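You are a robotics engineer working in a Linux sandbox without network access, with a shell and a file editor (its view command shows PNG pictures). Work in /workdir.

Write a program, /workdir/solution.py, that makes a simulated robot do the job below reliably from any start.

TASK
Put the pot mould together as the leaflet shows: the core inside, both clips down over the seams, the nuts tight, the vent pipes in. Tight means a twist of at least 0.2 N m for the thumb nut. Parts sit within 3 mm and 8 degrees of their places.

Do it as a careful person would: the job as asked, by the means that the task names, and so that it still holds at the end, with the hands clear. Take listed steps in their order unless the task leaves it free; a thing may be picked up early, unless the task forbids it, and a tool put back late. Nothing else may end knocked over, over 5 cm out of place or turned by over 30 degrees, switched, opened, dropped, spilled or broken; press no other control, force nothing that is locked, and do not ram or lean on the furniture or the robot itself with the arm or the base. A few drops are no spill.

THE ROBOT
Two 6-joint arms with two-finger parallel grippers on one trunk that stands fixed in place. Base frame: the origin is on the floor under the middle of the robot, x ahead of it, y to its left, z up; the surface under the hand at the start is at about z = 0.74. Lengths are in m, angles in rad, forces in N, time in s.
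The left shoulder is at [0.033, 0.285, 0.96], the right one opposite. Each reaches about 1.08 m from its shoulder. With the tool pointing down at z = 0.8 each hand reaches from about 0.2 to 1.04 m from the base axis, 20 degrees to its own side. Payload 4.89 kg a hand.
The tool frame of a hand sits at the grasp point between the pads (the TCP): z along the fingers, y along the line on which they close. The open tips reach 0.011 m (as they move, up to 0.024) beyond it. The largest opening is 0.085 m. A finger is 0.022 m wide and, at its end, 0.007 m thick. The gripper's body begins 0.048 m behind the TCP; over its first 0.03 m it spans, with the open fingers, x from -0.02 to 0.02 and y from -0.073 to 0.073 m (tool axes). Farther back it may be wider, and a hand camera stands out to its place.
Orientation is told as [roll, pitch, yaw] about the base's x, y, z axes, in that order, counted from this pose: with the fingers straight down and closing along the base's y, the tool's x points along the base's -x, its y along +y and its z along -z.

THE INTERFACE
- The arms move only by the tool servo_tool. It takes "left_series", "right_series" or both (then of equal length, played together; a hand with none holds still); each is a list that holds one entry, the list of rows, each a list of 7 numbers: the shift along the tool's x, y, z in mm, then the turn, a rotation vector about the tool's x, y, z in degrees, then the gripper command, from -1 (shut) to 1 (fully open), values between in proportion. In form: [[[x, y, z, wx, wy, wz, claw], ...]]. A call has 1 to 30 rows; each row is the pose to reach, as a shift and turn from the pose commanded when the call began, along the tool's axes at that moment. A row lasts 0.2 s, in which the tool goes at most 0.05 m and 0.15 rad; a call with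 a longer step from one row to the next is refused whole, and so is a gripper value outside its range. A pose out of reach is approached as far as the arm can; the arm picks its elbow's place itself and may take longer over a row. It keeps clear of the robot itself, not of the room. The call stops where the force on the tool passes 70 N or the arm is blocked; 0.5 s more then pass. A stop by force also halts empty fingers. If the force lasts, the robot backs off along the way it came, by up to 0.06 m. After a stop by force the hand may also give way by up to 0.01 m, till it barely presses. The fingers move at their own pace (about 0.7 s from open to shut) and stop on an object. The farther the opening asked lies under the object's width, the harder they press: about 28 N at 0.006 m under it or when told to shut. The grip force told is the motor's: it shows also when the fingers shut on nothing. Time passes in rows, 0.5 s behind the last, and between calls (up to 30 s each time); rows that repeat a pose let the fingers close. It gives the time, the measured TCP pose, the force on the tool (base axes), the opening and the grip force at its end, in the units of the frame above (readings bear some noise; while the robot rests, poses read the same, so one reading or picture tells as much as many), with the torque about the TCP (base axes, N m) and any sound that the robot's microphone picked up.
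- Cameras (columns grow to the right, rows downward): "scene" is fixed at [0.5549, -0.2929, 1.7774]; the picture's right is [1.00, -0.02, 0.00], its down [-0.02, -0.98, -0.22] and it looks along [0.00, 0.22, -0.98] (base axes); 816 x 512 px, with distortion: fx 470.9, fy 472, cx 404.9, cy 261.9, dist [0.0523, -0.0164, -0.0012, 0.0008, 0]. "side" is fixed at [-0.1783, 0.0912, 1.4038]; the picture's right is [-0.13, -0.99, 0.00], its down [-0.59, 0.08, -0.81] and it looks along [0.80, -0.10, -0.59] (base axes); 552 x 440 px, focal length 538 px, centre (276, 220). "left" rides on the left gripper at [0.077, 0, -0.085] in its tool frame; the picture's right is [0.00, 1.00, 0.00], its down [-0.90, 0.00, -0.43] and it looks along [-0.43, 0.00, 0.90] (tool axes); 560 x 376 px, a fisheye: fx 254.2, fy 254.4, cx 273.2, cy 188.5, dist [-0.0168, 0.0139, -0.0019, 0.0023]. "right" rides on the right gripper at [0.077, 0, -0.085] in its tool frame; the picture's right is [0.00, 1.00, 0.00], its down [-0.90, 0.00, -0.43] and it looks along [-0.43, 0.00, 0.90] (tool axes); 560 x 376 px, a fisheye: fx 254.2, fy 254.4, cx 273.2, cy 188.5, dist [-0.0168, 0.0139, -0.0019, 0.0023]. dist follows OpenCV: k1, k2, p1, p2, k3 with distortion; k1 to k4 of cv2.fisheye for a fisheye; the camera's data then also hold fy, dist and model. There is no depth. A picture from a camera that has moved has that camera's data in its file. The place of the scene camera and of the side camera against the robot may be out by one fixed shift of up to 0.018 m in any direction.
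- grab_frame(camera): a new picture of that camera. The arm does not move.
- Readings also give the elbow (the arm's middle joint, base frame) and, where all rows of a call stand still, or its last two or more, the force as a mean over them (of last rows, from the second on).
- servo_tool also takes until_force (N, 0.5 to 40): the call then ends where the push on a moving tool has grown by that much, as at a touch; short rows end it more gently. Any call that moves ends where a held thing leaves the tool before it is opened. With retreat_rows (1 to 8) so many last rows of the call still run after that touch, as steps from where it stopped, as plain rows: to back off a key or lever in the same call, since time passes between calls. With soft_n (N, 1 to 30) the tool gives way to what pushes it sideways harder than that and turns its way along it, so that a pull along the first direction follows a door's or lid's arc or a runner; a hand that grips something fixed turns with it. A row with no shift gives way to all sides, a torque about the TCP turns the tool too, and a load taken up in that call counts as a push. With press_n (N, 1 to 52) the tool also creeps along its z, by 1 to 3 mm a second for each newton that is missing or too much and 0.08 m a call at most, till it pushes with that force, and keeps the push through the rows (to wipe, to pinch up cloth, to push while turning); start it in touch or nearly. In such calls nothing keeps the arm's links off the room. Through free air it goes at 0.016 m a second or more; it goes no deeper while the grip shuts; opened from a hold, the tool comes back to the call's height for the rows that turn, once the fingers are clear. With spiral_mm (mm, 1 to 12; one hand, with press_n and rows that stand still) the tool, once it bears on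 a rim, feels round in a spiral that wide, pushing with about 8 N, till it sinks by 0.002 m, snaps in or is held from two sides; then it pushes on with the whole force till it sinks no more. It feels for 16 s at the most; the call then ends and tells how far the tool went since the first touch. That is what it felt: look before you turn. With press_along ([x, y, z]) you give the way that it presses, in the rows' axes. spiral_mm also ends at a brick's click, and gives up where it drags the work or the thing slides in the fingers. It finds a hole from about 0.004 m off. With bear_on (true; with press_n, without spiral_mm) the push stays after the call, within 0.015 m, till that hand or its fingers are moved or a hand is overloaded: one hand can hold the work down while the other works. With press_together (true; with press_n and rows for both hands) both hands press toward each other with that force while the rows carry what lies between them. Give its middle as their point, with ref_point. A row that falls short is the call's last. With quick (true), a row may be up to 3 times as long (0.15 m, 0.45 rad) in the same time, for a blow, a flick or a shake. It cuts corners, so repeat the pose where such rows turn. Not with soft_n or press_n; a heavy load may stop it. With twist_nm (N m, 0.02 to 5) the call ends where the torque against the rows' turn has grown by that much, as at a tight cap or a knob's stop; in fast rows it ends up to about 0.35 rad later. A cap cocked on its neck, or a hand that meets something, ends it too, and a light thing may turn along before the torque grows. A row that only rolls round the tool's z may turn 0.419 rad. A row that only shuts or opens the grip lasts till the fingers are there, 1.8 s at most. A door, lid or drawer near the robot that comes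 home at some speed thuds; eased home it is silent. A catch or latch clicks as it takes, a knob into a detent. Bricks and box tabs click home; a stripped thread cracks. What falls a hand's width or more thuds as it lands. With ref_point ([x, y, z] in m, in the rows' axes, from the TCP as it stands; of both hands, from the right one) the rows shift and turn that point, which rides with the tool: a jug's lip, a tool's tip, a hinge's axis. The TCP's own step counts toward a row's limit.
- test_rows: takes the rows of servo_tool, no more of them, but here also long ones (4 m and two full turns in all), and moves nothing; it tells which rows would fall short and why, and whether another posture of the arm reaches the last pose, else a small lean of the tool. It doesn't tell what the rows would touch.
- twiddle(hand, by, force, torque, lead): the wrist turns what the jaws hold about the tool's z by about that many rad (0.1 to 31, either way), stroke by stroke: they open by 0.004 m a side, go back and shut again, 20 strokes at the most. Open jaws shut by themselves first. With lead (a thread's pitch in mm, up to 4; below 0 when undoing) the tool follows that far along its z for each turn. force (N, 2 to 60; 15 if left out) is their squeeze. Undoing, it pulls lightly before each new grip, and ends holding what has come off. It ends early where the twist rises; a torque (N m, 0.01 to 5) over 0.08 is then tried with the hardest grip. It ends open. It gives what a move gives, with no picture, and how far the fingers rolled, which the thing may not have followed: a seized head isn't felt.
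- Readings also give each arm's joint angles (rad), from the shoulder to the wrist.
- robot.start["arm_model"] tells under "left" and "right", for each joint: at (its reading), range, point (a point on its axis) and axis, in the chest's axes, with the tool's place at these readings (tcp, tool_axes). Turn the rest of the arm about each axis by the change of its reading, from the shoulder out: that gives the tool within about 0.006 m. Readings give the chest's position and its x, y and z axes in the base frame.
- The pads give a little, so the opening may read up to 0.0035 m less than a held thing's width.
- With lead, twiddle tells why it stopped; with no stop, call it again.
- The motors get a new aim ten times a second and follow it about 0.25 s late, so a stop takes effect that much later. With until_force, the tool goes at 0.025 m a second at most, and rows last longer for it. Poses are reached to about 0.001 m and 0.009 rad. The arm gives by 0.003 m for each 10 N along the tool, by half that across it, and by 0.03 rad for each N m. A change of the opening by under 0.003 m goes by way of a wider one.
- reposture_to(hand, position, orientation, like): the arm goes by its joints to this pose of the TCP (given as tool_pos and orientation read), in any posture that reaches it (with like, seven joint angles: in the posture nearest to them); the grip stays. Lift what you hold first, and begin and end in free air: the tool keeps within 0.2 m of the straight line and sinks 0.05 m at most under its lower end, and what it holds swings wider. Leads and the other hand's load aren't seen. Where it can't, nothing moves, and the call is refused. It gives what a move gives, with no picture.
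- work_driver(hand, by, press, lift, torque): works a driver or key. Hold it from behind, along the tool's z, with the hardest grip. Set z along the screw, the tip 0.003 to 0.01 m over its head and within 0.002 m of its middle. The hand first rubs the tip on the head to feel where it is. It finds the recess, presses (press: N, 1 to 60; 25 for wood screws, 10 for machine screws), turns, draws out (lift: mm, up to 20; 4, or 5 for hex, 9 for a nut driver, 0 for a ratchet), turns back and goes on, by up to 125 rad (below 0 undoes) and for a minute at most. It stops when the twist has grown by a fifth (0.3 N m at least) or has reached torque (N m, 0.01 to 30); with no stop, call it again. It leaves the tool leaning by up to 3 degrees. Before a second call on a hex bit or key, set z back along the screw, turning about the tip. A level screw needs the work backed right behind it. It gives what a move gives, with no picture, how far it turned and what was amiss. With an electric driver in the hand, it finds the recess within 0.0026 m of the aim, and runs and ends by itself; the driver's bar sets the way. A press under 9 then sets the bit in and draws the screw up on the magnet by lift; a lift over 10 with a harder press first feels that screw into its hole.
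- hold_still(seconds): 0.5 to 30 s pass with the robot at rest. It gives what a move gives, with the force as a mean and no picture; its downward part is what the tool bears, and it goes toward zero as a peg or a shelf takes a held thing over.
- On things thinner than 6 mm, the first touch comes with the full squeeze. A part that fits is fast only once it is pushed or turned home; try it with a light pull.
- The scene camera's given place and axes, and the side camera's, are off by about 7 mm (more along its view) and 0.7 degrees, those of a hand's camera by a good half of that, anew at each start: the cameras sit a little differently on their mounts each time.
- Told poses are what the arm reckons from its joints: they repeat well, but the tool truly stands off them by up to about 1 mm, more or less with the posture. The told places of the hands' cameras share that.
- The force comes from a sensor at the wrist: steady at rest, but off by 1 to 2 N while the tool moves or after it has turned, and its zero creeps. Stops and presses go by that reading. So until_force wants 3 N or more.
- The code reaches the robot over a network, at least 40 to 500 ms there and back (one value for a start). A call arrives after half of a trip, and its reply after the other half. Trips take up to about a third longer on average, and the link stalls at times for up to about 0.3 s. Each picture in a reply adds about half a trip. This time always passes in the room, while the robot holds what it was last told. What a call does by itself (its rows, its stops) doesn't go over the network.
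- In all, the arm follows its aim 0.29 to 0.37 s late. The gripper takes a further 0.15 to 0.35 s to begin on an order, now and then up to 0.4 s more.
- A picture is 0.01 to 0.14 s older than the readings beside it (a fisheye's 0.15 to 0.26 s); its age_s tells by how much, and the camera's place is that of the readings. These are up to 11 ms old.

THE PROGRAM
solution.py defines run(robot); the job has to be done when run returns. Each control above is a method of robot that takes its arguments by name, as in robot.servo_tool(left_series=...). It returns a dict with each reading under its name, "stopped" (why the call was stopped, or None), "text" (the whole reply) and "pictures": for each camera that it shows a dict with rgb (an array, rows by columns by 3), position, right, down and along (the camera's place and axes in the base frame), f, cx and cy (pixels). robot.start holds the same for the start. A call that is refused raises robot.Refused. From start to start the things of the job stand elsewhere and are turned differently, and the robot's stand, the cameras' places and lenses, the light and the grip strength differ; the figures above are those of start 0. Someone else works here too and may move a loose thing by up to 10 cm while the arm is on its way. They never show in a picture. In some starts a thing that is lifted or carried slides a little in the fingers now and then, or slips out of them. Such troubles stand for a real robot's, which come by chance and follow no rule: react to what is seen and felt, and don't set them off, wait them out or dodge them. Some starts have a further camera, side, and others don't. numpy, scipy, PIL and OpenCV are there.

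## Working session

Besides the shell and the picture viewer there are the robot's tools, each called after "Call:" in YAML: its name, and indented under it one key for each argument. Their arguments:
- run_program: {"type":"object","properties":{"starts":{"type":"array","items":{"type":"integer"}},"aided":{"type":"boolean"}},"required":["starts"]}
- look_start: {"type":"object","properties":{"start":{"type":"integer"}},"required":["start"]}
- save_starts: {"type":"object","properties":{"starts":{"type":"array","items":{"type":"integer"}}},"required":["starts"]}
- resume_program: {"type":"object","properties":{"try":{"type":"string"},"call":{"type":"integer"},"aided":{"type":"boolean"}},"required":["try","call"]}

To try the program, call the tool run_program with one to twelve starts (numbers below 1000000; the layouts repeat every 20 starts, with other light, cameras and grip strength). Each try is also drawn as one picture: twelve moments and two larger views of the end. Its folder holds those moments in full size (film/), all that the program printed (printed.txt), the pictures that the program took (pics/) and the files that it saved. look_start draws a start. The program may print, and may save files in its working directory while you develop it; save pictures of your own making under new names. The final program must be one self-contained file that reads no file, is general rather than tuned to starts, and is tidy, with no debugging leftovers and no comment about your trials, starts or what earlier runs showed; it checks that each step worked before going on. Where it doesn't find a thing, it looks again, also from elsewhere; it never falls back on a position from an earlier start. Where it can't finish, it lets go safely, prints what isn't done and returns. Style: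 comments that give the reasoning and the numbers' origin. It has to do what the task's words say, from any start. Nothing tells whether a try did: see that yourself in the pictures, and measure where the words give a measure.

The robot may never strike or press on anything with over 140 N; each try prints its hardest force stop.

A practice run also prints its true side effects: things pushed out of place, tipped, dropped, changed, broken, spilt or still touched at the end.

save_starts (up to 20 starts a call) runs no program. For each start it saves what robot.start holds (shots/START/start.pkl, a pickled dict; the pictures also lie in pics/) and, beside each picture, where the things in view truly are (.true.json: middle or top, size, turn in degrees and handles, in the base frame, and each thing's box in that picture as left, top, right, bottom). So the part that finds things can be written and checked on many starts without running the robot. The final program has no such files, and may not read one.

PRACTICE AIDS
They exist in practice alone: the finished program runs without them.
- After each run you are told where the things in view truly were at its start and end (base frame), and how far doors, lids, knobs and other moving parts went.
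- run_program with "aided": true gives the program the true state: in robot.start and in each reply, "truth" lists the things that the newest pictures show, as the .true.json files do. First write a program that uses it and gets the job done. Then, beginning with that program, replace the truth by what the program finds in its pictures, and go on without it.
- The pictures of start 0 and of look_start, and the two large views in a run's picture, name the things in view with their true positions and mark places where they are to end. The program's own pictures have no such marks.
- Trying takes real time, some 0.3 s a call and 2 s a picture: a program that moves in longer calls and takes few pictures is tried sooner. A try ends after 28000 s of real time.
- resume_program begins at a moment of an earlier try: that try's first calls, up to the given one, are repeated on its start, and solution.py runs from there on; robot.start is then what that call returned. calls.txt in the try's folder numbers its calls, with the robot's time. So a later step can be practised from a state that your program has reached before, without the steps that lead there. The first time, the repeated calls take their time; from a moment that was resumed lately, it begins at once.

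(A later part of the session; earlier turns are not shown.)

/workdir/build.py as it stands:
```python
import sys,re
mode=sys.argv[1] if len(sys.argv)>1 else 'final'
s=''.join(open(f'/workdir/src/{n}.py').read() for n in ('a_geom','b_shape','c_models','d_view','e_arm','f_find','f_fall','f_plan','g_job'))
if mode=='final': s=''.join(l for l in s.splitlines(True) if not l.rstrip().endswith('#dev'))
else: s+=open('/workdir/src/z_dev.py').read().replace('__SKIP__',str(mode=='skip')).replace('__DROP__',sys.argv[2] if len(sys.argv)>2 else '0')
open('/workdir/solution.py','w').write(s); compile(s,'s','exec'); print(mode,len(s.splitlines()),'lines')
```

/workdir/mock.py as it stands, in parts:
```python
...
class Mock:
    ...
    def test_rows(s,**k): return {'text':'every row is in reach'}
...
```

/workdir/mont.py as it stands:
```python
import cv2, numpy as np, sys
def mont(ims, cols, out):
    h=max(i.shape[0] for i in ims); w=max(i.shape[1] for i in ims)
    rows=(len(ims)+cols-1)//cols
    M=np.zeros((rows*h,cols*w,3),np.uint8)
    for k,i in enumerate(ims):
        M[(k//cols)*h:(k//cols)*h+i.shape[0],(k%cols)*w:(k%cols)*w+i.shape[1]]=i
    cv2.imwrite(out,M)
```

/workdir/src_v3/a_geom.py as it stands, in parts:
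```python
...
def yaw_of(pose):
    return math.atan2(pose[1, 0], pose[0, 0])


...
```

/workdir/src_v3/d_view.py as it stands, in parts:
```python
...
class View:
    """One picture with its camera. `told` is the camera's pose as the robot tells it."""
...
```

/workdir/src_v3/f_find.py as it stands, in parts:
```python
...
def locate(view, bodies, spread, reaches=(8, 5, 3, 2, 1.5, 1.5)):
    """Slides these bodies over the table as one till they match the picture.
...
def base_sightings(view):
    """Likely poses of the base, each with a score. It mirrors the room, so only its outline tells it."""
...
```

```bash
cd /workdir && cat src/f_find.py src/f_fall.py; cat pv.py
```

```text
# ---------------------------------------------------------------- the parts


class Kind:
    """One kind of thing, with what is needed to find, hold and fit it.

    hue: its range of hues in degrees (None: black). vivid: saturations at which to cut it out.
    alike: the turns that leave it as it was, but for those of a round part about its axis.
    grip: the tool in its frame. width: what the fingers then span.
    seat: its place in the base's frame; a half turn gives the other one.
    entry: the height of its foot over the table at which it meets its pin, stud, seam or hole.
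    pinches: other places to hold it by when it has fallen, as (middle, line of closing, width).
    downs: its directions that may point down when it is set on the table other than upright.
    """

    def __init__(self, name, shape, hue, vivid, *, is_round=False, alike=(), count=1,
                 grip=None, width=0, seat=None, entry=0, pinches=(), downs=()):
        self.name, self.shape, self.hue, self.vivid = name, shape, hue, vivid
        self.is_round, self.alike, self.count = is_round, (turn(), *alike), count
        self.grip, self.width, self.seat, self.entry = grip, width, seat, entry
        self.pinches, self.downs = pinches, downs

    def masks(self, view):
        """The pixels that have its colour, cut more and more strictly."""
        hue, vivid, bright = view.tones()
        if self.hue is None:  # the other parts' shady sides are as dark, but keep their colour
            return [(bright < level) & (vivid < 0.6) for level in (0.5, 0.35)]
        tinted = ((hue - self.hue[0]) % 360 < (self.hue[1] - self.hue[0]) % 360) & (bright > 0.08)
        masks = [tinted & (vivid > level) for level in self.vivid]
        if self.shape is NUT:  # brass mirrors the lamp, and is then paler, greener and brighter than the table round it
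            small = cv2.resize(np.uint8(np.clip(bright * 160, 0, 255)), None, fx=0.25, fy=0.25)
            excess = bright - np.maximum(cv2.resize(cv2.medianBlur(small, 31), tuple(view.size)) / 160, 0.9)
            masks[0] |= (excess > 0.12) | (excess > np.maximum(0.1 - 0.7 * vivid, -0.08)) & (hue > 48) & (hue < 130)
        return masks

    def same(self, pose, other, distance, angle):
        """Whether these two poses of it differ by less than so many mm and rad."""
        steps = [inv(other) @ pose @ alike for alike in self.alike]
        return any(norm(carry(step, self.shape.middle) - self.shape.middle) < distance
                   and (tilt_of(step) if self.is_round else norm(turn_of(step))) < angle for step in steps)

    def spins(self, count):
        return [turn(z=math.tau * k / count) for k in range(count if self.is_round else 1)]


# The grips keep the finger tips off the table and off whatever stands next to the seat. A half is
# held by its lug, right over the stud, so that pressing it down does not turn it in the fingers.
STEPS = (
    Kind("core", CORE, (325, 5), (0.3,), is_round=True,
         grip=upright(0, 0, 30, 0), width=52.5, seat=shift(z=18), entry=36,
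         pinches=(((0, 0, 19), Y, 52.5), ((0, 0, 19), Z, 38)), downs=((1, 0, 0.04), (-1, 0, 0.04), Z)),
    Kind("half", HALF, (135, 195), (0.2,), alike=(shift(z=50) @ turn(x=math.pi),), count=2,
         grip=upright(58, 0, 38, 0), width=20, seat=shift(0.3, 0, 14), entry=82.7,
         pinches=[*(((58, 0, z), Y, 20) for z in (10, 25, 40)), ((58, 0, 25), Z, 50),
                  *(((37.6 * math.cos(a), 37.6 * math.sin(a), z), (math.cos(a), math.sin(a), 0), 7.5)
                    for a in (-1, -0.7, 0.7, 1) for z in (8, 42))],
         downs=(-X, (49, 66, 0), (49, -66, 0))),
    Kind("clip", CLIP, (3, 29), (0.3, 0.45), alike=(shift(z=40) @ turn(y=math.pi),), count=2,
         grip=upright(0, 0, 32, math.pi / 2), width=21.5, seat=shift(0, 56.7, 14), entry=64,
         pinches=[((0, 0, z), way, width) for z in (10, 20, 30) for way, width in ((X, 21.5), (Y, 14.8))],
         downs=(X, -X, Y, -Y)),
    # The plate has no side to lie on; let go while it leans on its rim, it drops onto its underside.
    Kind("plate", PLATE, (208, 250), (0.25,), alike=(turn(z=math.pi),),
         grip=upright(0, 0, 34, 0), width=36, seat=shift(z=64), entry=82.7,
         pinches=[*(((0, 0, 22), (math.cos(a), math.sin(a), 0), 36) for a in np.arange(4) * math.pi / 4),
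                  *(((x, 0, 4), way, width) for x in (-60, 60) for way, width in ((Y, 26), (Z, 8))),
                  *(((0, y, 4), Z, 8) for y in (-33, 33))],
         downs=[Z, *((x * lean, y * lean, -1) for x, y in ((1, 0), (-1, 0), (0, 1), (0, -1)) for lean in (0.8, 2.7))]),
    Kind("nut", NUT, (26, 90), (0.3, 0.5), is_round=True, count=2,
         grip=upright(0, 0, 26.5, 0), width=26, seat=shift(*STUDS[0], 72), entry=82.7,
         pinches=[*(((0, 0, z), Y, 26) for z in (5.5, 8, 12)), ((0, 0, 7.5), Z, 15)], downs=(X, -X, Z)),
    Kind("pipe", PIPE, None, (), is_round=True, count=2,
         grip=upright(0, 0, 57, 0), width=12, seat=shift(*VENTS[0], 64), entry=72,
         pinches=[*(((0, 0, z), Y, 11.6) for z in (18, 32, 45)), ((0, 0, 26.5), Z, 53)], downs=(X, -X)),
)
PIPE_RACK = Kind("rack", RACK, (27, 68), (0.12, 0.17, 0.24, 0.33))
RACK_HOLES = (shift(28, 0, 12), shift(-28, 0, 12))


class Thing:
    """A thing where it was seen. guesses: the poses that would explain the sight, best first."""

    def __init__(self, kind, guesses, score=1.0):
        self.kind, self.guesses, self.pose, self.score = kind, guesses, guesses[0], score
        self.studied = False  # whether it was seen from all sides, so that it need not stand upright

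    def middle(self):
        return carry(self.pose, self.kind.shape.middle)

    def body(self):
        return self.kind.shape, self.pose


class Hold:
    """How a part sits in the fingers. The camera rides with them, so its edges keep their pixels unless it slides."""

    def __init__(self, view, part, width):
        self.part, self.width = part, width
        self.first = self.pose = inv(view.tool) @ part.pose
        trace = Trace(view, *part.body(), (), 2)
        clear = trace.weight > 0.3
        self.points, self.normal = carry(self.first, trace.points[clear]), trace.normal[clear]
        self.offset = (trace.target - view.pixels(carry(part.pose, trace.points)))[clear]
        self.sharpest = self._sharpness(view, [np.eye(4)])[0]

    def _sharpness(self, view, slides):
        """For each slide, how clearly the picture has edges where the part's would then be."""
        at = np.array([view.pixels(carry(view.tool @ slide, self.points)) for slide in slides]) + self.offset
        tones = np.array([view.sample(view.smooth, at + step * self.normal) for step in (-2, -1, -0.5, 0.5, 1, 2)])
        before, on, after = np.linalg.norm(tones[1::2] - tones[::2], axis=-1)
        return (np.maximum(on - np.maximum(before, after), 0) / (on + 6)).mean(1)

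    def follow(self, view):
        """A part slides downward, or turns between the pads about 5 mm from their tips. False if no slide fits."""
        pivot, down = (0, 0, tip_reach(self.width) - 5), -view.tool[2, :3]
        slides = np.array([shift(*down * drop) @ about(pivot, turn(y=angle))
                           for drop in np.arange(-2, 16, 0.3) for angle in np.arange(-0.2, 0.2, 0.006)])
        sharpness = self._sharpness(view, slides) / self.sharpest
        # Edges behind the part can mimic a slide, so having stayed put counts a quarter more.
        moved = np.linalg.norm((slides @ self.first - self.pose)[:, :3, 3], axis=1)
        best = np.argmax(sharpness * (1 + 0.25 * np.exp(-(moved / 1.5) ** 2)))
        print("   in hand", place_of(slides[best] @ self.first) - place_of(self.first), round(math.degrees(turn_of(slides[best])[1]), 1), round(sharpness[best], 2))  #dev
        if sharpness[best] > 0.45:
            self.pose = slides[best] @ self.first
        return sharpness[best] > 0.35


# ---------------------------------------------------------------- finding things


def silhouette(view, shape, pose, corner, zoom, size):
    """The shape as the camera sees it, in a square window of the picture."""
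    mask = np.zeros((size, size), np.uint8)
    for wall in shape.solids:
        lower, upper = np.int32((view.pixels(carry(pose, wall)) - corner) * zoom * 16)
        for face in (lower, upper, *np.stack([lower, upper, np.roll(upper, 1, 0), np.roll(lower, 1, 0)], 1)):
            cv2.fillPoly(mask, [face], 1, shift=4)
    return mask


def centre_of(mask):
    moments = cv2.moments(np.uint8(mask), True)
    return np.array([moments["m10"], moments["m01"]]) / max(moments["m00"], 1)


def explain(view, kind, outline):
    """The standing thing that would show as this patch of the picture, scored by how well they overlap."""
    shape, size = kind.shape, 128
    middle, radius = cv2.minEnclosingCircle(outline)
    x, y, height = view.ground(middle, TABLE + shape.middle[2])[0]
    expected = shape.radius * view.focal[0] / norm((x, y, height) - place_of(view.pose))
    if not 0.5 * expected < radius < 1.4 * expected:
        return None
    zoom = 40 / max(expected, radius)
    corner = np.array(middle) - size / 2 / zoom
    window = np.array([[zoom, 0, -corner[0] * zoom], [0, zoom, -corner[1] * zoom]])
    solid = cv2.drawContours(np.zeros(view.rgb.shape[:2], np.uint8), [outline], 0, 255, -1)
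    patch = np.uint8(cv2.warpAffine(solid, window, (size, size)) > 127)
    # A loose part has bare table round it; a knot in the floor or a piece of a drawing has not.
    rim = cv2.dilate(patch, np.ones((25, 25))) > cv2.dilate(patch, np.ones((15, 15)))
    _, vivid, bright = (cv2.warpAffine(tone, window, (size, size))[rim] for tone in view.tones())
    if np.mean((vivid < 0.3) & (bright > 0.4)) < 0.4:
        return None
    tries = []
    for yaw in np.arange(0, math.tau, math.tau if kind.is_round else math.pi / 12):
        pose = shift(x, y, TABLE) @ turn(z=yaw) @ shift(*-shape.middle[:2])
        drawn = silhouette(view, shape, pose, corner, zoom, size)
        centres = np.array([centre_of(drawn), centre_of(patch)])
        drawn = np.roll(drawn, np.int32(np.round(centres[1] - centres[0]))[::-1], (0, 1))
        start, end = view.ground(centres / zoom + corner, height)
        tries.append(((drawn & patch).sum() / (drawn | patch).sum(), shift(*end - start) @ pose))
        if patch.sum() < 0.25 * drawn.sum():
            return None
    peaks = [this for k, this in enumerate(tries) if tries[k - 1][0] <= this[0] >= tries[(k + 1) % len(tries)][0]]
    peaks.sort(key=lambda peak: -peak[0])
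    return Thing(kind, [pose for _, pose in peaks[:4]], peaks[0][0])


def sightings(view, kind, near, within):
    """The standing things of this kind that the picture shows within so many mm of a place, best first."""
    found = []
    for mask in kind.masks(view):
        for outline in cv2.findContours(np.uint8(mask), cv2.RETR_LIST, cv2.CHAIN_APPROX_NONE)[0]:
            middle = outline[:, 0].mean(0)
            if (cv2.contourArea(outline, True) < -8 and view.inside(middle, 8)
                    and norm((view.ground(middle, TABLE + 20)[0] - near)[:2]) < within):
                found.append(explain(view, kind, outline))
    things = []
    for thing in sorted((thing for thing in found if thing and thing.score > 0.45), key=lambda t: -t.score):
        if all(norm(thing.middle() - other.middle()) > 12 for other in things):
            things.append(thing)
    return things


def colour_share(views, kind, pose, others=()):
    """Of the surface that the cameras should see of a part there, the share that has its colour."""
    skin, hits = kind.shape.skin, []
    for view in views:
        eye = carry(inv(pose), place_of(view.pose))
        points = carry(pose, skin[~kind.shape.hides(skin + 4 * unit(eye - skin), eye)])
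        columns, rows = np.int32(np.round(view.pixels(points[view.open_to(points, others)]))).T
        hits += list(kind.masks(view)[0][rows, columns])
    return float(np.mean(hits)) if len(hits) > 10 else 0.0


def flat(pose, x):
    """The pose moved over the table: two shifts and a turn about the upright through it."""
    return shift(x[0], x[1]) @ about(place_of(pose), turn(z=x[2])) @ pose


def locate(view, bodies, spread, reaches=(8, 5, 3, 2, 1.5, 1.5)):
    """Slides these bodies over the table as one till they match the picture.

    Returns the first one's pose, the share of edges matched and the number of edge points in view.
    """
    first, camera = bodies[0][1], view.pose
    back = inv(first)
    x, match, count = fit(lambda x: [(view, camera, [(shape, flat(first, x) @ back @ pose) for shape, pose in bodies])],
                          spread, reaches)
    return flat(first, x), match, count


def base_sightings(view):
    """Likely poses of the base, each with a score. It mirrors the room, so only its outline tells it."""
    cell = 2.5
    xs, ys = np.arange(150, 1000, cell), np.arange(-500, 500, cell)
    pixels = view.pixels(np.stack(np.broadcast_arrays(xs[None], ys[:, None], TABLE + 14), -1))
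    top = view.sample(view.smooth, pixels).mean(2)
    slope = (cv2.Sobel(top, -1, 1, 0) + 1j * cv2.Sobel(top, -1, 0, 1)) / 8 * view.inside(pixels)
    # Squaring the slope makes an edge count the same whichever of its sides is the darker.
    edges = ndimage.gaussian_filter(slope ** 2 / (np.abs(slope) ** 2 + 3 ** 2), 0.8)
    # The upper rims of the slab and of its round boss.
    rims = BASE.edges[(BASE.edges[:, 11] == 1) & (BASE.edges[:, 2] < 20)]
    yaws, scores = np.arange(0, math.pi, 0.06), []
    for yaw in yaws:
        at = np.int32(np.round(carry(turn(z=yaw), rims[:, :3])[:, :2] / cell)) + 46
        kernel = np.zeros((93, 93), complex)
        np.add.at(kernel, (at[:, 1], at[:, 0]), ((rims[:, 6] + 1j * rims[:, 7]) * np.exp(1j * yaw)) ** 2)
        scores.append(sum(cv2.filter2D(np.float32(part(edges)), -1, np.float32(part(kernel)))
                          for part in (np.real, np.imag)) / len(rims))
    best, which, found = np.max(scores, 0), np.argmax(scores, 0), []
    for _ in range(3):
        row, column = np.unravel_index(best.argmax(), best.shape)
        found.append((float(best.max()), shift(xs[column], ys[row], TABLE) @ turn(z=yaws[which[row, column]])))
        cv2.circle(best, (int(column), int(row)), 20, 0, -1)
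    return found


# ---------------------------------------------------------------- finding what has fallen


class Votes:
    """What several pictures say for and against a part of one kind filling each point in space.

    This needs no guess of how the part lies or of what it lies on.
    """

    def __init__(self, kind, views, bodies):
        self.kind, self.views, self.bodies = kind, [copy.copy(view) for view in views], bodies
        self.sheets = [self._sheet(view) for view in views]
        for view in self.views:
            view.screens = view.screens + bodies

    def _sheet(self, view):
        """Each pixel's vote, and how far the camera sees there before something known is in the way."""
        eye, mask = place_of(view.pose), self.kind.masks(view)[0]
        depth, unsure = np.full(mask.shape, np.inf, np.float32), np.zeros(mask.shape, np.uint8)
        for shape, pose in self.bodies:
            points = carry(pose, shape.outside)
            points = points[view.inside(view.pixels(points), 0)]
            if len(points):
                layer, distances = np.full_like(depth, np.inf), np.linalg.norm(points - eye, axis=1)
                np.minimum.at(layer, tuple(np.int32(np.round(view.pixels(points))).T[::-1]), distances)
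                layer = ndimage.minimum_filter(layer, int(shape.grain * view.focal[0] / distances.min()) + 2)
                depth = np.minimum(depth, layer)
                unsure |= np.isfinite(layer) & mask & (shape is self.kind.shape)
        for box in finger_boxes(view.opening):
            corners = view.pixels(carry(view.tool, points_in(box[None])))
            cv2.fillConvexPoly(unsure, cv2.convexHull(np.int32(corners)), 1)
        # A patch too large for the part is the floor or the like, and may hide it.
        _, patches, sizes, _ = cv2.connectedComponentsWithStats(np.uint8(mask & (unsure == 0)))
        widest = 3.5 * self.kind.shape.radius * view.focal[0] / (eye[2] - TABLE - 80)
        unsure |= mask & (sizes[:, 2:4].max(1) > widest)[patches]
        return np.where(unsure | ~view.inside(np.indices(view.size).T), 0, np.where(mask, 1, -1.5)), depth

    def count(self, near, within, cell):
        """A grid of points up to 140 mm over the table, and the votes for each."""
        axes = [np.arange(c - within, c + within, cell) for c in near[:2]]
        heights = np.arange(max(near[2] - within, TABLE - 2.5 * cell), min(near[2] + within, TABLE + 140), cell)
        grid = np.stack(np.meshgrid(*axes, heights, indexing="ij"), -1)
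        votes = np.zeros(grid.shape[:3])
        for view, (vote, depth) in zip(self.views, self.sheets):
            at = tuple(np.moveaxis(np.clip(np.round(view.pixels(grid)), 0, view.size - 1).astype(int), -1, 0)[::-1])
            votes += vote[at] * (np.linalg.norm(grid - place_of(view.pose), axis=-1) < depth[at] + 4)
        free = (votes > -4) & (grid[..., 2] > TABLE)
        for shape, pose in self.bodies:
            free[free] = ~shape.holds(carry(inv(pose), grid[free]))
        return grid, np.where(free, votes, -4)

    def peaks(self, near, within):
        """Places where the pictures agree on a good share of the part's volume, best first."""
        shape, found = self.kind.shape, []
        cell, sigma = max(4, shape.radius / 8), 0.45 * shape.radius
        grid, votes = self.count(near, within, cell)
        agreed = np.clip((votes - 1) / (len(self.views) - 1), 0, 1)
        share = ndimage.gaussian_filter(agreed, sigma / cell, mode="constant") * (2.5 * sigma) ** 3 / shape.volume
        merit = (share > 0.1) * (np.minimum(share, 0.6) + 0.1 * share)
        merit *= np.exp(-np.linalg.norm(grid[..., :2] - near[:2], axis=-1) / 400)
        while merit.max() > 0 and len(found) < 7:
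            found.append(grid.reshape(-1, 3)[merit.argmax()])
            print("   peak", found[-1], round(share.ravel()[merit.argmax()], 2))  #dev
            merit[np.linalg.norm(grid[..., :2] - found[-1][:2], axis=-1) < shape.radius + 10] = 0
        return found

    def poses(self, near):
        """Tumbles the shape about a place till it fills the points with the most votes."""
        shape, dice = self.kind.shape, np.random.default_rng(0)
        cell = max(1.2, shape.radius / 24)
        grid, votes = self.count(near, 1.6 * shape.radius + 10, cell)
        points = dice.permutation(shape.skin)[:150] - shape.middle
        turns, places = Rotation.random(2000, random_state=0), np.tile(near, (2000, 1))
        for keep, step in ((800, 0.3), (300, 0.2), (100, 0.1), (60, 0.05)):
            field = ndimage.gaussian_filter(votes, 6 * step)

            def merit(turns, places):
                at = (turns.as_matrix() @ points.T + (places - grid[0, 0, 0])[..., None]) / cell
                return ndimage.map_coordinates(field, at.transpose(1, 0, 2), order=1, cval=-4).mean(1)

            best = merit(turns, places)
            for _ in range(25):
                steps = dice.normal(size=(2, len(best), 3)) * step * dice.random((2, len(best), 1))
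                new = merit(Rotation.from_rotvec(steps[0]) * turns, places + steps[1] * shape.radius)
                steps *= (new > best)[:, None]
                turns, places = Rotation.from_rotvec(steps[0]) * turns, places + steps[1] * shape.radius
                best = np.maximum(new, best)
            order = np.argsort(-best)[:keep]
            turns, places = turns[order], places[order]
        poses = []
        for spin, place in zip(turns.as_rotvec(), places):
            # Outlines hardly tell one end of a part from the other, so each find counts both ways round.
            for flip in (turn(), turn(x=math.pi), turn(y=math.pi), turn(z=math.pi)):
                pose = shift(*place) @ turn(*spin) @ shift(*-shape.middle) @ about(np.median(shape.skin, 0), flip)
                if len(poses) < 10 and not any(self.kind.same(pose, other, 6, 0.35) for other in poses):
                    poses.append(pose)
        return poses

    def part(self, near, guesses=()):
        """The part at this place, by whichever pose's edges fit all the pictures best; None if none does."""
        kind, shape, fits = self.kind, self.kind.shape, []
        for guess in (*guesses, *self.poses(near)):
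            def stage(x):
                return [(view, view.pose, [(shape, guess @ about(shape.middle, nudge(x)))]) for view in self.views]

            x, match, count = fit(stage, (4, 4, 4, 0.15, 0.15, 1e-4 if kind.is_round else 0.15), (5, 4, 3, 2, 1.5, 1.5))
            pose = guess @ about(shape.middle, nudge(x))
            # The table would hide a sunken end just as well as the part's own body hides a raised one.
            sunk = TABLE - carry(pose, shape.corners)[:, 2].min()
            share = colour_share(self.views, kind, pose) * (sunk < 6)
            fits.append((match * share * count ** 0.25, min(match, share), pose))
        fits.sort(key=lambda entry: -entry[0])  #dev
        print("   lies", [(round(a, 2), round(m, 2), round(math.degrees(tilt_of(p)))) for a, m, p in fits[:3]], carry(fits[0][2], shape.middle))  #dev
        _, score, pose = max(fits, key=lambda entry: entry[0])
        # Drawings and reflections match up to 0.4 of the edges, a real part over 0.55.
        if score < 0.48 or any(other is shape and kind.same(pose, at, 10, 4) for other, at in self.bodies):
            return None
        # Of the poses that look alike, the most upright one; of a round part's, the one with a level y.
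        pose = min((pose @ alike for alike in kind.alike), key=tilt_of)
        if kind.is_round:
            pose = pose @ turn(z=math.atan2(pose[2, 1], pose[2, 0]))
        if tilt_of(pose) < 0.1 and pose[2, 3] < TABLE + 3:
            pose = at_height(pose @ about(shape.middle, aligning(Z, pose[2, :3])), TABLE)
        part = Thing(kind, [pose], score)
        part.studied = True
        return part
import sys,glob,cv2
from mont import mont
# pv.py out cols run:t<sec>[+n][/stride] ...  pictures from that time on (k-th picture = k-th grab_frame)
ims=[]
for a in sys.argv[3:]:
    run,c=a.split(':'); n=1; st=1
    if '/' in c: c,st=c.split('/'); st=int(st)
    if '+' in c: c,n=c.split('+'); n=int(n)
    d=glob.glob(f'runs/{run}*')[0]
    ts=[float(l.split()[1]) for l in open(d+'/calls.txt') if 'grab_frame' in l]
    fs=[f for k,f in sorted((int(f.split('/')[-1].split('_')[0]),f) for f in glob.glob(d+'/pics/*.png')) if k>0]
    assert len(ts)==len(fs),(len(ts),len(fs))
    for t,f in [x for x in zip(ts,fs) if x[0]>=float(c[1:])][::st][:n]:
        im=cv2.imread(f); im=cv2.resize(im,(560,376),interpolation=cv2.INTER_AREA) if im.shape[1]>560 else im
        cv2.putText(im,f'{run}:{t}',(4,14),0,.5,(0,255,255),1); ims.append(im)
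mont(ims,int(sys.argv[2]),f'v/{sys.argv[1]}.png')
```

```bash
cd /workdir && cat > solution.py <<'E'
def run(robot):
    print(robot.start["text"][:1500])
E
```

```text
(no output)
```

Call:
resume_program:
  try: "023_start109"
  call: 6

```text
start 109: the program ran to its end; ended at 28 s after 0 calls; force stops 0; side effects: none; picture: runs/025_start109/film.png
truly, at the start (base frame, m): mould base middle [0.377, 0.006, 0.781], turned 179.0 degrees; mould core middle [0.342, -0.191, 0.759], turned -128.0 degrees; mould half middle [0.337, 0.23, 0.765], turned 4.0 degrees; seam clip middle [0.355, 0.14, 0.76], turned -126.0 degrees; mould half middle [0.495, 0.167, 0.765], turned 52.0 degrees; seam clip middle [0.534, 0.063, 0.76], turned 37.0 degrees; pouring plate middle [0.548, -0.165, 0.755], turned -84.0 degrees; vent pipe middle [0.453, -0.142, 0.778], turned 71.0 degrees; vent pipe middle [0.434, -0.195, 0.778], turned 71.0 degrees; thumb nut middle [0.417, -0.347, 0.747], turned 104.0 degrees; thumb nut middle [0.474, -0.322, 0.747], turned 81.0 degrees; leaflet middle [0.754, 0.037, 0.873], turned -94.0 degrees; teal mailer left lid wing middle [0.582, -0.54, 0.741], turned to 0.0 degrees (shut 90.0, open 0.0); pipe rack middle [0.443, -0.168, 0.75], turned -109.0 degrees; teal mailer left back ear middle [0.494, -0.53, 0.741], turned to 0.0 degrees (shut 90.0, open 0.0); teal mailer left inner wall middle [0.407, -0.451, 0.741], turned to 0.0 degrees (shut 90.0, open 0.0)
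truly, at the end (base frame, m): mould base middle [0.377, 0.006, 0.781], turned 179.0 degrees; mould core middle [0.342, -0.191, 0.759], turned -128.0 degrees; mould half middle [0.337, 0.23, 0.765], turned 4.0 degrees; seam clip middle [0.355, 0.14, 0.76], turned -126.0 degrees; mould half middle [0.495, 0.167, 0.765], turned 52.0 degrees; seam clip middle [0.534, 0.063, 0.76], turned 37.0 degrees; pouring plate middle [0.548, -0.165, 0.755], turned -84.0 degrees; vent pipe middle [0.453, -0.142, 0.778], turned 71.0 degrees; vent pipe middle [0.434, -0.195, 0.778], turned 71.0 degrees; thumb nut middle [0.417, -0.347, 0.747], turned 104.0 degrees; thumb nut middle [0.474, -0.322, 0.747], turned 81.0 degrees; teal mailer left inner wall middle [0.407, -0.451, 0.741], turned to 0.0 degrees (shut 90.0, open 0.0); teal mailer left front ear middle [0.321, -0.53, 0.741], turned to -0.0 degrees (shut 90.0, open 0.0); teal mailer left wall top middle [0.407, -0.485, 0.741], turned to 0.0 degrees (shut 90.0, open 0.0); pipe rack middle [0.443, -0.168, 0.75], turned -109.0 degrees; teal mailer left outer wall middle [0.407, -0.52, 0.741], turned to 0.0 degrees (shut 90.0, open 0.0)
truly, parts that move: teal mailer left lid wing turns from 90 (shut) to 0 (open) degrees: 0 at the start, 0 to 0 on the way, 0 at the end; teal mailer left back ear turns from 90 (shut) to 0 (open) degrees: 0 at the start, 0 to 0 on the way, 0 at the end; teal mailer left inner wall turns from 90 (shut) to 0 (open) degrees: 0 at the start, 0 to 0 on the way, 0 at the end; teal mailer left wall top turns from 90 (shut) to 0 (open) degrees: 0 at the start, 0 to 0 on the way, 0 at the end; teal mailer front wall turns from 90 (shut) to 0 (open) degrees: 0 at the start, 0 to 0 on the way, 0 at the end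; teal mailer left front ear turns from 90 (shut) to 0 (open) degrees: -0 at the start, -0 to -0 on the way, -0 at the end; teal mailer left outer wall turns from 90 (shut) to 0 (open) degrees: 0 at the start, 0 to 0 on the way, 0 at the end
time: 28.1
left_tool_pos: [0.2807, 0.6001, 1.0395]
left_orientation: [0.0, 0.0, 0.0]
left_force: [0.1, 0.2, -0.5]
left_ft_torque: [-0.01, 0.0, -0.01]
left_gripper_width: 0.0852
left_grasp_force: 0.1
left_joint angles: [-1.175, -0.599, 0.0, 2.244, 1.646, 1.571, -1.175]
left_elbow: [-0.0259, 0.196, 1.3109]
right_tool_pos: [0.2155, -0.3184, 0.9843]
right_orientation: [0.005, 0.002, -1.04]
right_force: [-1.6, 2.0, 1.8]
right_ft_torque: [-0.3, -0.27, 0.0]
right_gripper_width: 0.0852
right_grasp_force: 0.0
right_joint angles: [-0.239, -1.023, 0.0, 2.48, 1.459, 1.566, 0.803]
right_elbow: [-0.291, -0.3281, 1.1809]
right hand out of reach, approached as far as the arm can: row 11 (row 11: the arm would meet the robot's body; short by 0.021 m and 0.07 rad)
right joints allow a turn about the tool's z of: [0.0, -1.571]
chest position: [-0.0001, -0.0, 0.9602]
chest axes: [[1.0, -0.0001, 0.0], [0.0001, 1.0, 0.0], [0.0, 0.0, 1.0]]
```

```bash
cd /workdir && python3 build.py skip && cat > t_base.py <<'E'
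import sys,json,cv2,numpy as np,importlib.util,math
spec=importlib.util.spec_from_file_location('S','/workdir/solution.py'); S=importlib.util.module_from_spec(spec); spec.loader.exec_module(S)
def load(f):
    d=json.load(open(f+'.json')); d['rgb']=cv2.imread(f+'.png')[...,::-1]; return S.View(d)
for f in sys.argv[1:]:
    v=load(f); print(f)
    for score,guess in S.base_sightings(v):
        pose,match,count=S.locate(v,[(S.BASE,guess)],(4,4,.04),(4,3,2,1.5,1.5))
        print('  ',round(score,2),round(match,2),count,pose[:2,3],round(math.degrees(S.yaw_of(pose))))
E
python3 t_base.py runs/023_start109/pics/004_scene runs/023_start109/pics/007_right runs/024_start109/pics/004_scene runs/024_start109/pics/007_right; python3 pv.py a 2 023_start109:t0+2 024_start109:t0+2
```

```text
skip 1809 lines
runs/023_start109/pics/004_scene
   0.75 0.75 750 [369.9  -4.4] 180
   0.35 0.48 754 [758.5  19.7] 174
   0.35 0.42 755 [744.2 165.5] -1
runs/023_start109/pics/007_right
   0.47 0.54 659 [375.7   8.7] 180
   0.41 0.62 330 [ 160.9 -479. ] 0
   0.4 0.41 738 [726.2  47.9] 0
runs/024_start109/pics/004_scene
   0.75 0.75 750 [369.9  -4.4] 180
   0.35 0.48 754 [758.5  19.8] 175
   0.35 0.43 756 [744.1 165.2] 179
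runs/024_start109/pics/007_right
   0.47 0.57 659 [375.7   8.7] 180
   0.41 0.63 331 [ 160.9 -479.2] 0
   0.41 0.37 736 [722.5  48.3] 1
```

View /workdir/v/a.png

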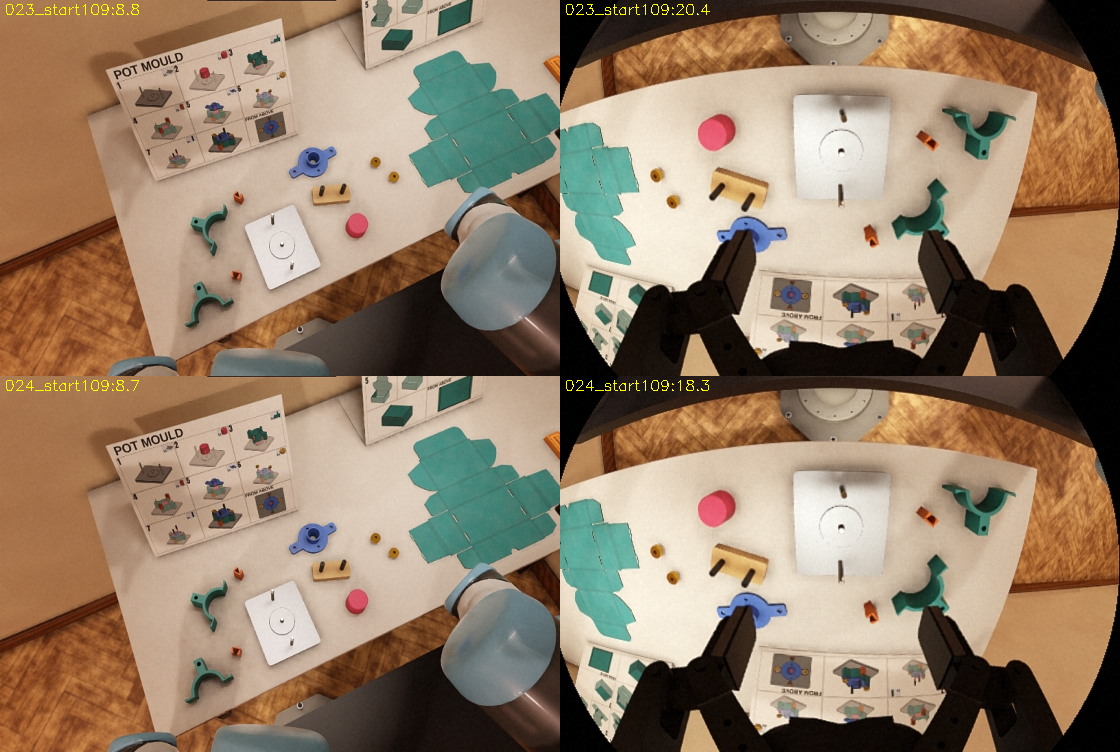

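Call:
resume_program:
  try: "023_start106"
  call: 146

```text
start 106: the program ran to its end; ended at 416 s after 0 calls; force stops 0; side effects: none; picture: runs/026_start106/film.png
truly, at the start (base frame, m): mould base middle [0.687, -0.054, 0.781], turned 22.0 degrees; mould core middle [0.856, 0.15, 0.759], turned -94.0 degrees; mould half middle [0.672, 0.195, 0.765], turned 127.0 degrees; seam clip middle [0.578, 0.077, 0.76], turned -179.0 degrees; mould half middle [0.828, 0.265, 0.765], turned -81.0 degrees; seam clip middle [0.537, 0.033, 0.76], turned 80.0 degrees; pouring plate middle [0.826, -0.26, 0.755], turned -75.0 degrees; vent pipe middle [0.629, -0.22, 0.778], turned 94.0 degrees; vent pipe middle [0.633, -0.276, 0.778], turned 94.0 degrees; thumb nut middle [0.851, -0.053, 0.747], turned -33.0 degrees; thumb nut middle [0.543, -0.101, 0.747], turned 5.0 degrees; pipe rack middle [0.631, -0.248, 0.75], turned -86.0 degrees; teal mailer left inner wall middle [0.657, -0.501, 0.741], turned to 0.0 degrees (shut 90.0, open 0.0); teal mailer left wall top middle [0.657, -0.535, 0.741], turned to 0.0 degrees (shut 90.0, open 0.0); teal mailer left front ear middle [0.57, -0.58, 0.741], turned to -0.0 degrees (shut 90.0, open 0.0); teal mailer left outer wall middle [0.657, -0.57, 0.741], turned to 0.0 degrees (shut 90.0, open 0.0)
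truly, at the end (base frame, m): mould base middle [0.688, -0.056, 0.781], turned 21.0 degrees; mould core middle [0.789, 0.067, 0.759], turned -14.0 degrees; mould half middle [0.672, 0.195, 0.765], turned 127.0 degrees; seam clip middle [0.578, 0.077, 0.76], turned -179.0 degrees; mould half middle [0.828, 0.265, 0.765], turned -81.0 degrees; seam clip middle [0.537, 0.033, 0.76], turned 80.0 degrees; pouring plate middle [0.826, -0.26, 0.755], turned -75.0 degrees; vent pipe middle [0.629, -0.22, 0.778], turned 94.0 degrees; vent pipe middle [0.633, -0.276, 0.778], turned 94.0 degrees; thumb nut middle [0.851, -0.053, 0.747], turned -33.0 degrees; thumb nut middle [0.543, -0.101, 0.747], turned 5.0 degrees; leaflet middle [1.012, -0.059, 0.873], turned -87.0 degrees; pipe rack middle [0.631, -0.248, 0.75], turned -86.0 degrees
truly, parts that move: teal mailer left inner wall turns from 90 (shut) to 0 (open) degrees: 0 at the start, 0 to 0 on the way, 0 at the end; teal mailer left wall top turns from 90 (shut) to 0 (open) degrees: 0 at the start, 0 to 0 on the way, 0 at the end; teal mailer left front ear turns from 90 (shut) to 0 (open) degrees: -0 at the start, -0 to -0 on the way, -0 at the end; teal mailer left outer wall turns from 90 (shut) to 0 (open) degrees: 0 at the start, 0 to 0 on the way, 0 at the end; teal mailer front wall turns from 90 (shut) to 0 (open) degrees: 0 at the start, 0 to 0 on the way, 0 at the end
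Traceback (most recent call last):
KeyError: 'left'
```

```bash
cd /workdir && python3 pv.py a 3 023_start106:t70+30/2
```

```text
(no output)
```

```bash
cd /workdir && cp solution.py dev_now.py && cat > solution.py <<'E'
def run(robot):
    print(robot.start["text"][:1500])
    def t(rows):
        print(rows, robot.test_rows(right_series=[rows])["text"][:330])
    t([[0,0,-30,0,0,0,1]]); t([[0,0,-60,0,0,0,1]]); t([[0,0,30,0,0,0,1]]); t([[40,0,0,0,0,0,1]]); t([[-40,0,0,0,0,0,1]])
E
```

```text
(no output)
```

Call:
resume_program:
  try: "023_start106"
  call: 146

```text
start 106: the program ran to its end; ended at 418 s after 5 calls; force stops 0; side effects: none; picture: runs/027_start106/film.png
truly, at the start (base frame, m): mould base middle [0.687, -0.054, 0.781], turned 22.0 degrees; mould core middle [0.856, 0.15, 0.759], turned -94.0 degrees; mould half middle [0.672, 0.195, 0.765], turned 127.0 degrees; seam clip middle [0.578, 0.077, 0.76], turned -179.0 degrees; mould half middle [0.828, 0.265, 0.765], turned -81.0 degrees; seam clip middle [0.537, 0.033, 0.76], turned 80.0 degrees; pouring plate middle [0.826, -0.26, 0.755], turned -75.0 degrees; vent pipe middle [0.629, -0.22, 0.778], turned 94.0 degrees; vent pipe middle [0.633, -0.276, 0.778], turned 94.0 degrees; thumb nut middle [0.851, -0.053, 0.747], turned -33.0 degrees; thumb nut middle [0.543, -0.101, 0.747], turned 5.0 degrees; pipe rack middle [0.631, -0.248, 0.75], turned -86.0 degrees; teal mailer left inner wall middle [0.657, -0.501, 0.741], turned to 0.0 degrees (shut 90.0, open 0.0); teal mailer left wall top middle [0.657, -0.535, 0.741], turned to 0.0 degrees (shut 90.0, open 0.0); teal mailer left front ear middle [0.57, -0.58, 0.741], turned to -0.0 degrees (shut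 90.0, open 0.0); teal mailer left outer wall middle [0.657, -0.57, 0.741], turned to 0.0 degrees (shut 90.0, open 0.0)
truly, at the end (base frame, m): mould base middle [0.688, -0.056, 0.781], turned 21.0 degrees; mould core middle [0.789, 0.067, 0.759], turned -14.0 degrees; mould half middle [0.672, 0.195, 0.765], turned 127.0 degrees; seam clip middle [0.578, 0.077, 0.76], turned -179.0 degrees; mould half middle [0.828, 0.265, 0.765], turned -81.0 degrees; seam clip middle [0.537, 0.033, 0.76], turned 80.0 degrees; pouring plate middle [0.826, -0.26, 0.755], turned -75.0 degrees; vent pipe middle [0.629, -0.22, 0.778], turned 94.0 degrees; vent pipe middle [0.633, -0.276, 0.778], turned 94.0 degrees; thumb nut middle [0.851, -0.053, 0.747], turned -33.0 degrees; thumb nut middle [0.543, -0.101, 0.747], turned 5.0 degrees; leaflet middle [1.012, -0.059, 0.873], turned -87.0 degrees; pipe rack middle [0.631, -0.248, 0.75], turned -86.0 degrees
truly, parts that move: teal mailer left inner wall turns from 90 (shut) to 0 (open) degrees: 0 at the start, 0 to 0 on the way, 0 at the end; teal mailer left wall top turns from 90 (shut) to 0 (open) degrees: 0 at the start, 0 to 0 on the way, 0 at the end; teal mailer left front ear turns from 90 (shut) to 0 (open) degrees: -0 at the start, -0 to -0 on the way, -0 at the end; teal mailer left outer wall turns from 90 (shut) to 0 (open) degrees: 0 at the start, 0 to 0 on the way, 0 at the end
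time: 416.1
left_tool_pos: [0.2808, 0.5997, 1.0413]
left_orientation: [0.002, 0.003, 0.0]
left_force: [-1.1, 0.1, 1.0]
left_ft_torque: [-0.02, -0.16, -0.01]
left_gripper_width: 0.0668
left_grasp_force: 0.1
left_joint angles: [-1.171, -0.599, 0.0, 2.241, 1.642, 1.574, -1.171]
left_elbow: [-0.027, 0.197, 1.3111]
right_tool_pos: [0.7957, 0.0712, 0.8325]
right_orientation: [0.014, 0.12, 0.557]
right_force: [0.4, -0.2, -0.2]
right_ft_torque: [0.05, 0.05, -0.01]
right_gripper_width: 0.0668
right_grasp_force: 0.1
right_joint angles: [0.436, 1.337, 0.0, 0.166, 1.381, 1.571, -0.119]
right_elbow: [0.4321, -0.239, 1.0579]
right joints allow a turn about the tool's z of: [3.142, -2.793]
chest position: [0.0, -0.0001, 0.9599]
chest axes: [[1.0, 0.0, 0.0], [0.0, 1.0, 0.0], [0.0, 0.0, 1.0]]
[[0, 0, -30, 0, 0, 0, 1]] right hand would fall short: row 1 (row 1: joint 3 at its end (1 is at the shoulder); short by 0.011 m and 0.0 rad; no clear posture reaches the last pose from here; it does with the tool turned by [0.14, -0.227, 0.0] rad about the base axes)
[[0, 0, -60, 0, 0, 0, 1]] right hand would fall short: row 1 (row 1: joint 3 at its end (1 is at the shoulder); short by 0.041 m and 0.0 rad; no clear posture reaches the last pose from here; it does with the tool turned by [0.506, -0.122, -0.052] rad about the base axes)
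[[0, 0, 30, 0, 0, 0, 1]] every row is in reach
[[40, 0, 0, 0, 0, 0, 1]] every row is in reach
[[-40, 0, 0, 0, 0, 0, 1]] right hand would fall short: row 1 (row 1: joint 3 at its end (1 is at the shoulder); short by 0.037 m and 0.0 rad; no clear posture reaches the last pose from here; it does with the tool turned by [0.279, -0.436, 0.0] rad about the base axes)
```

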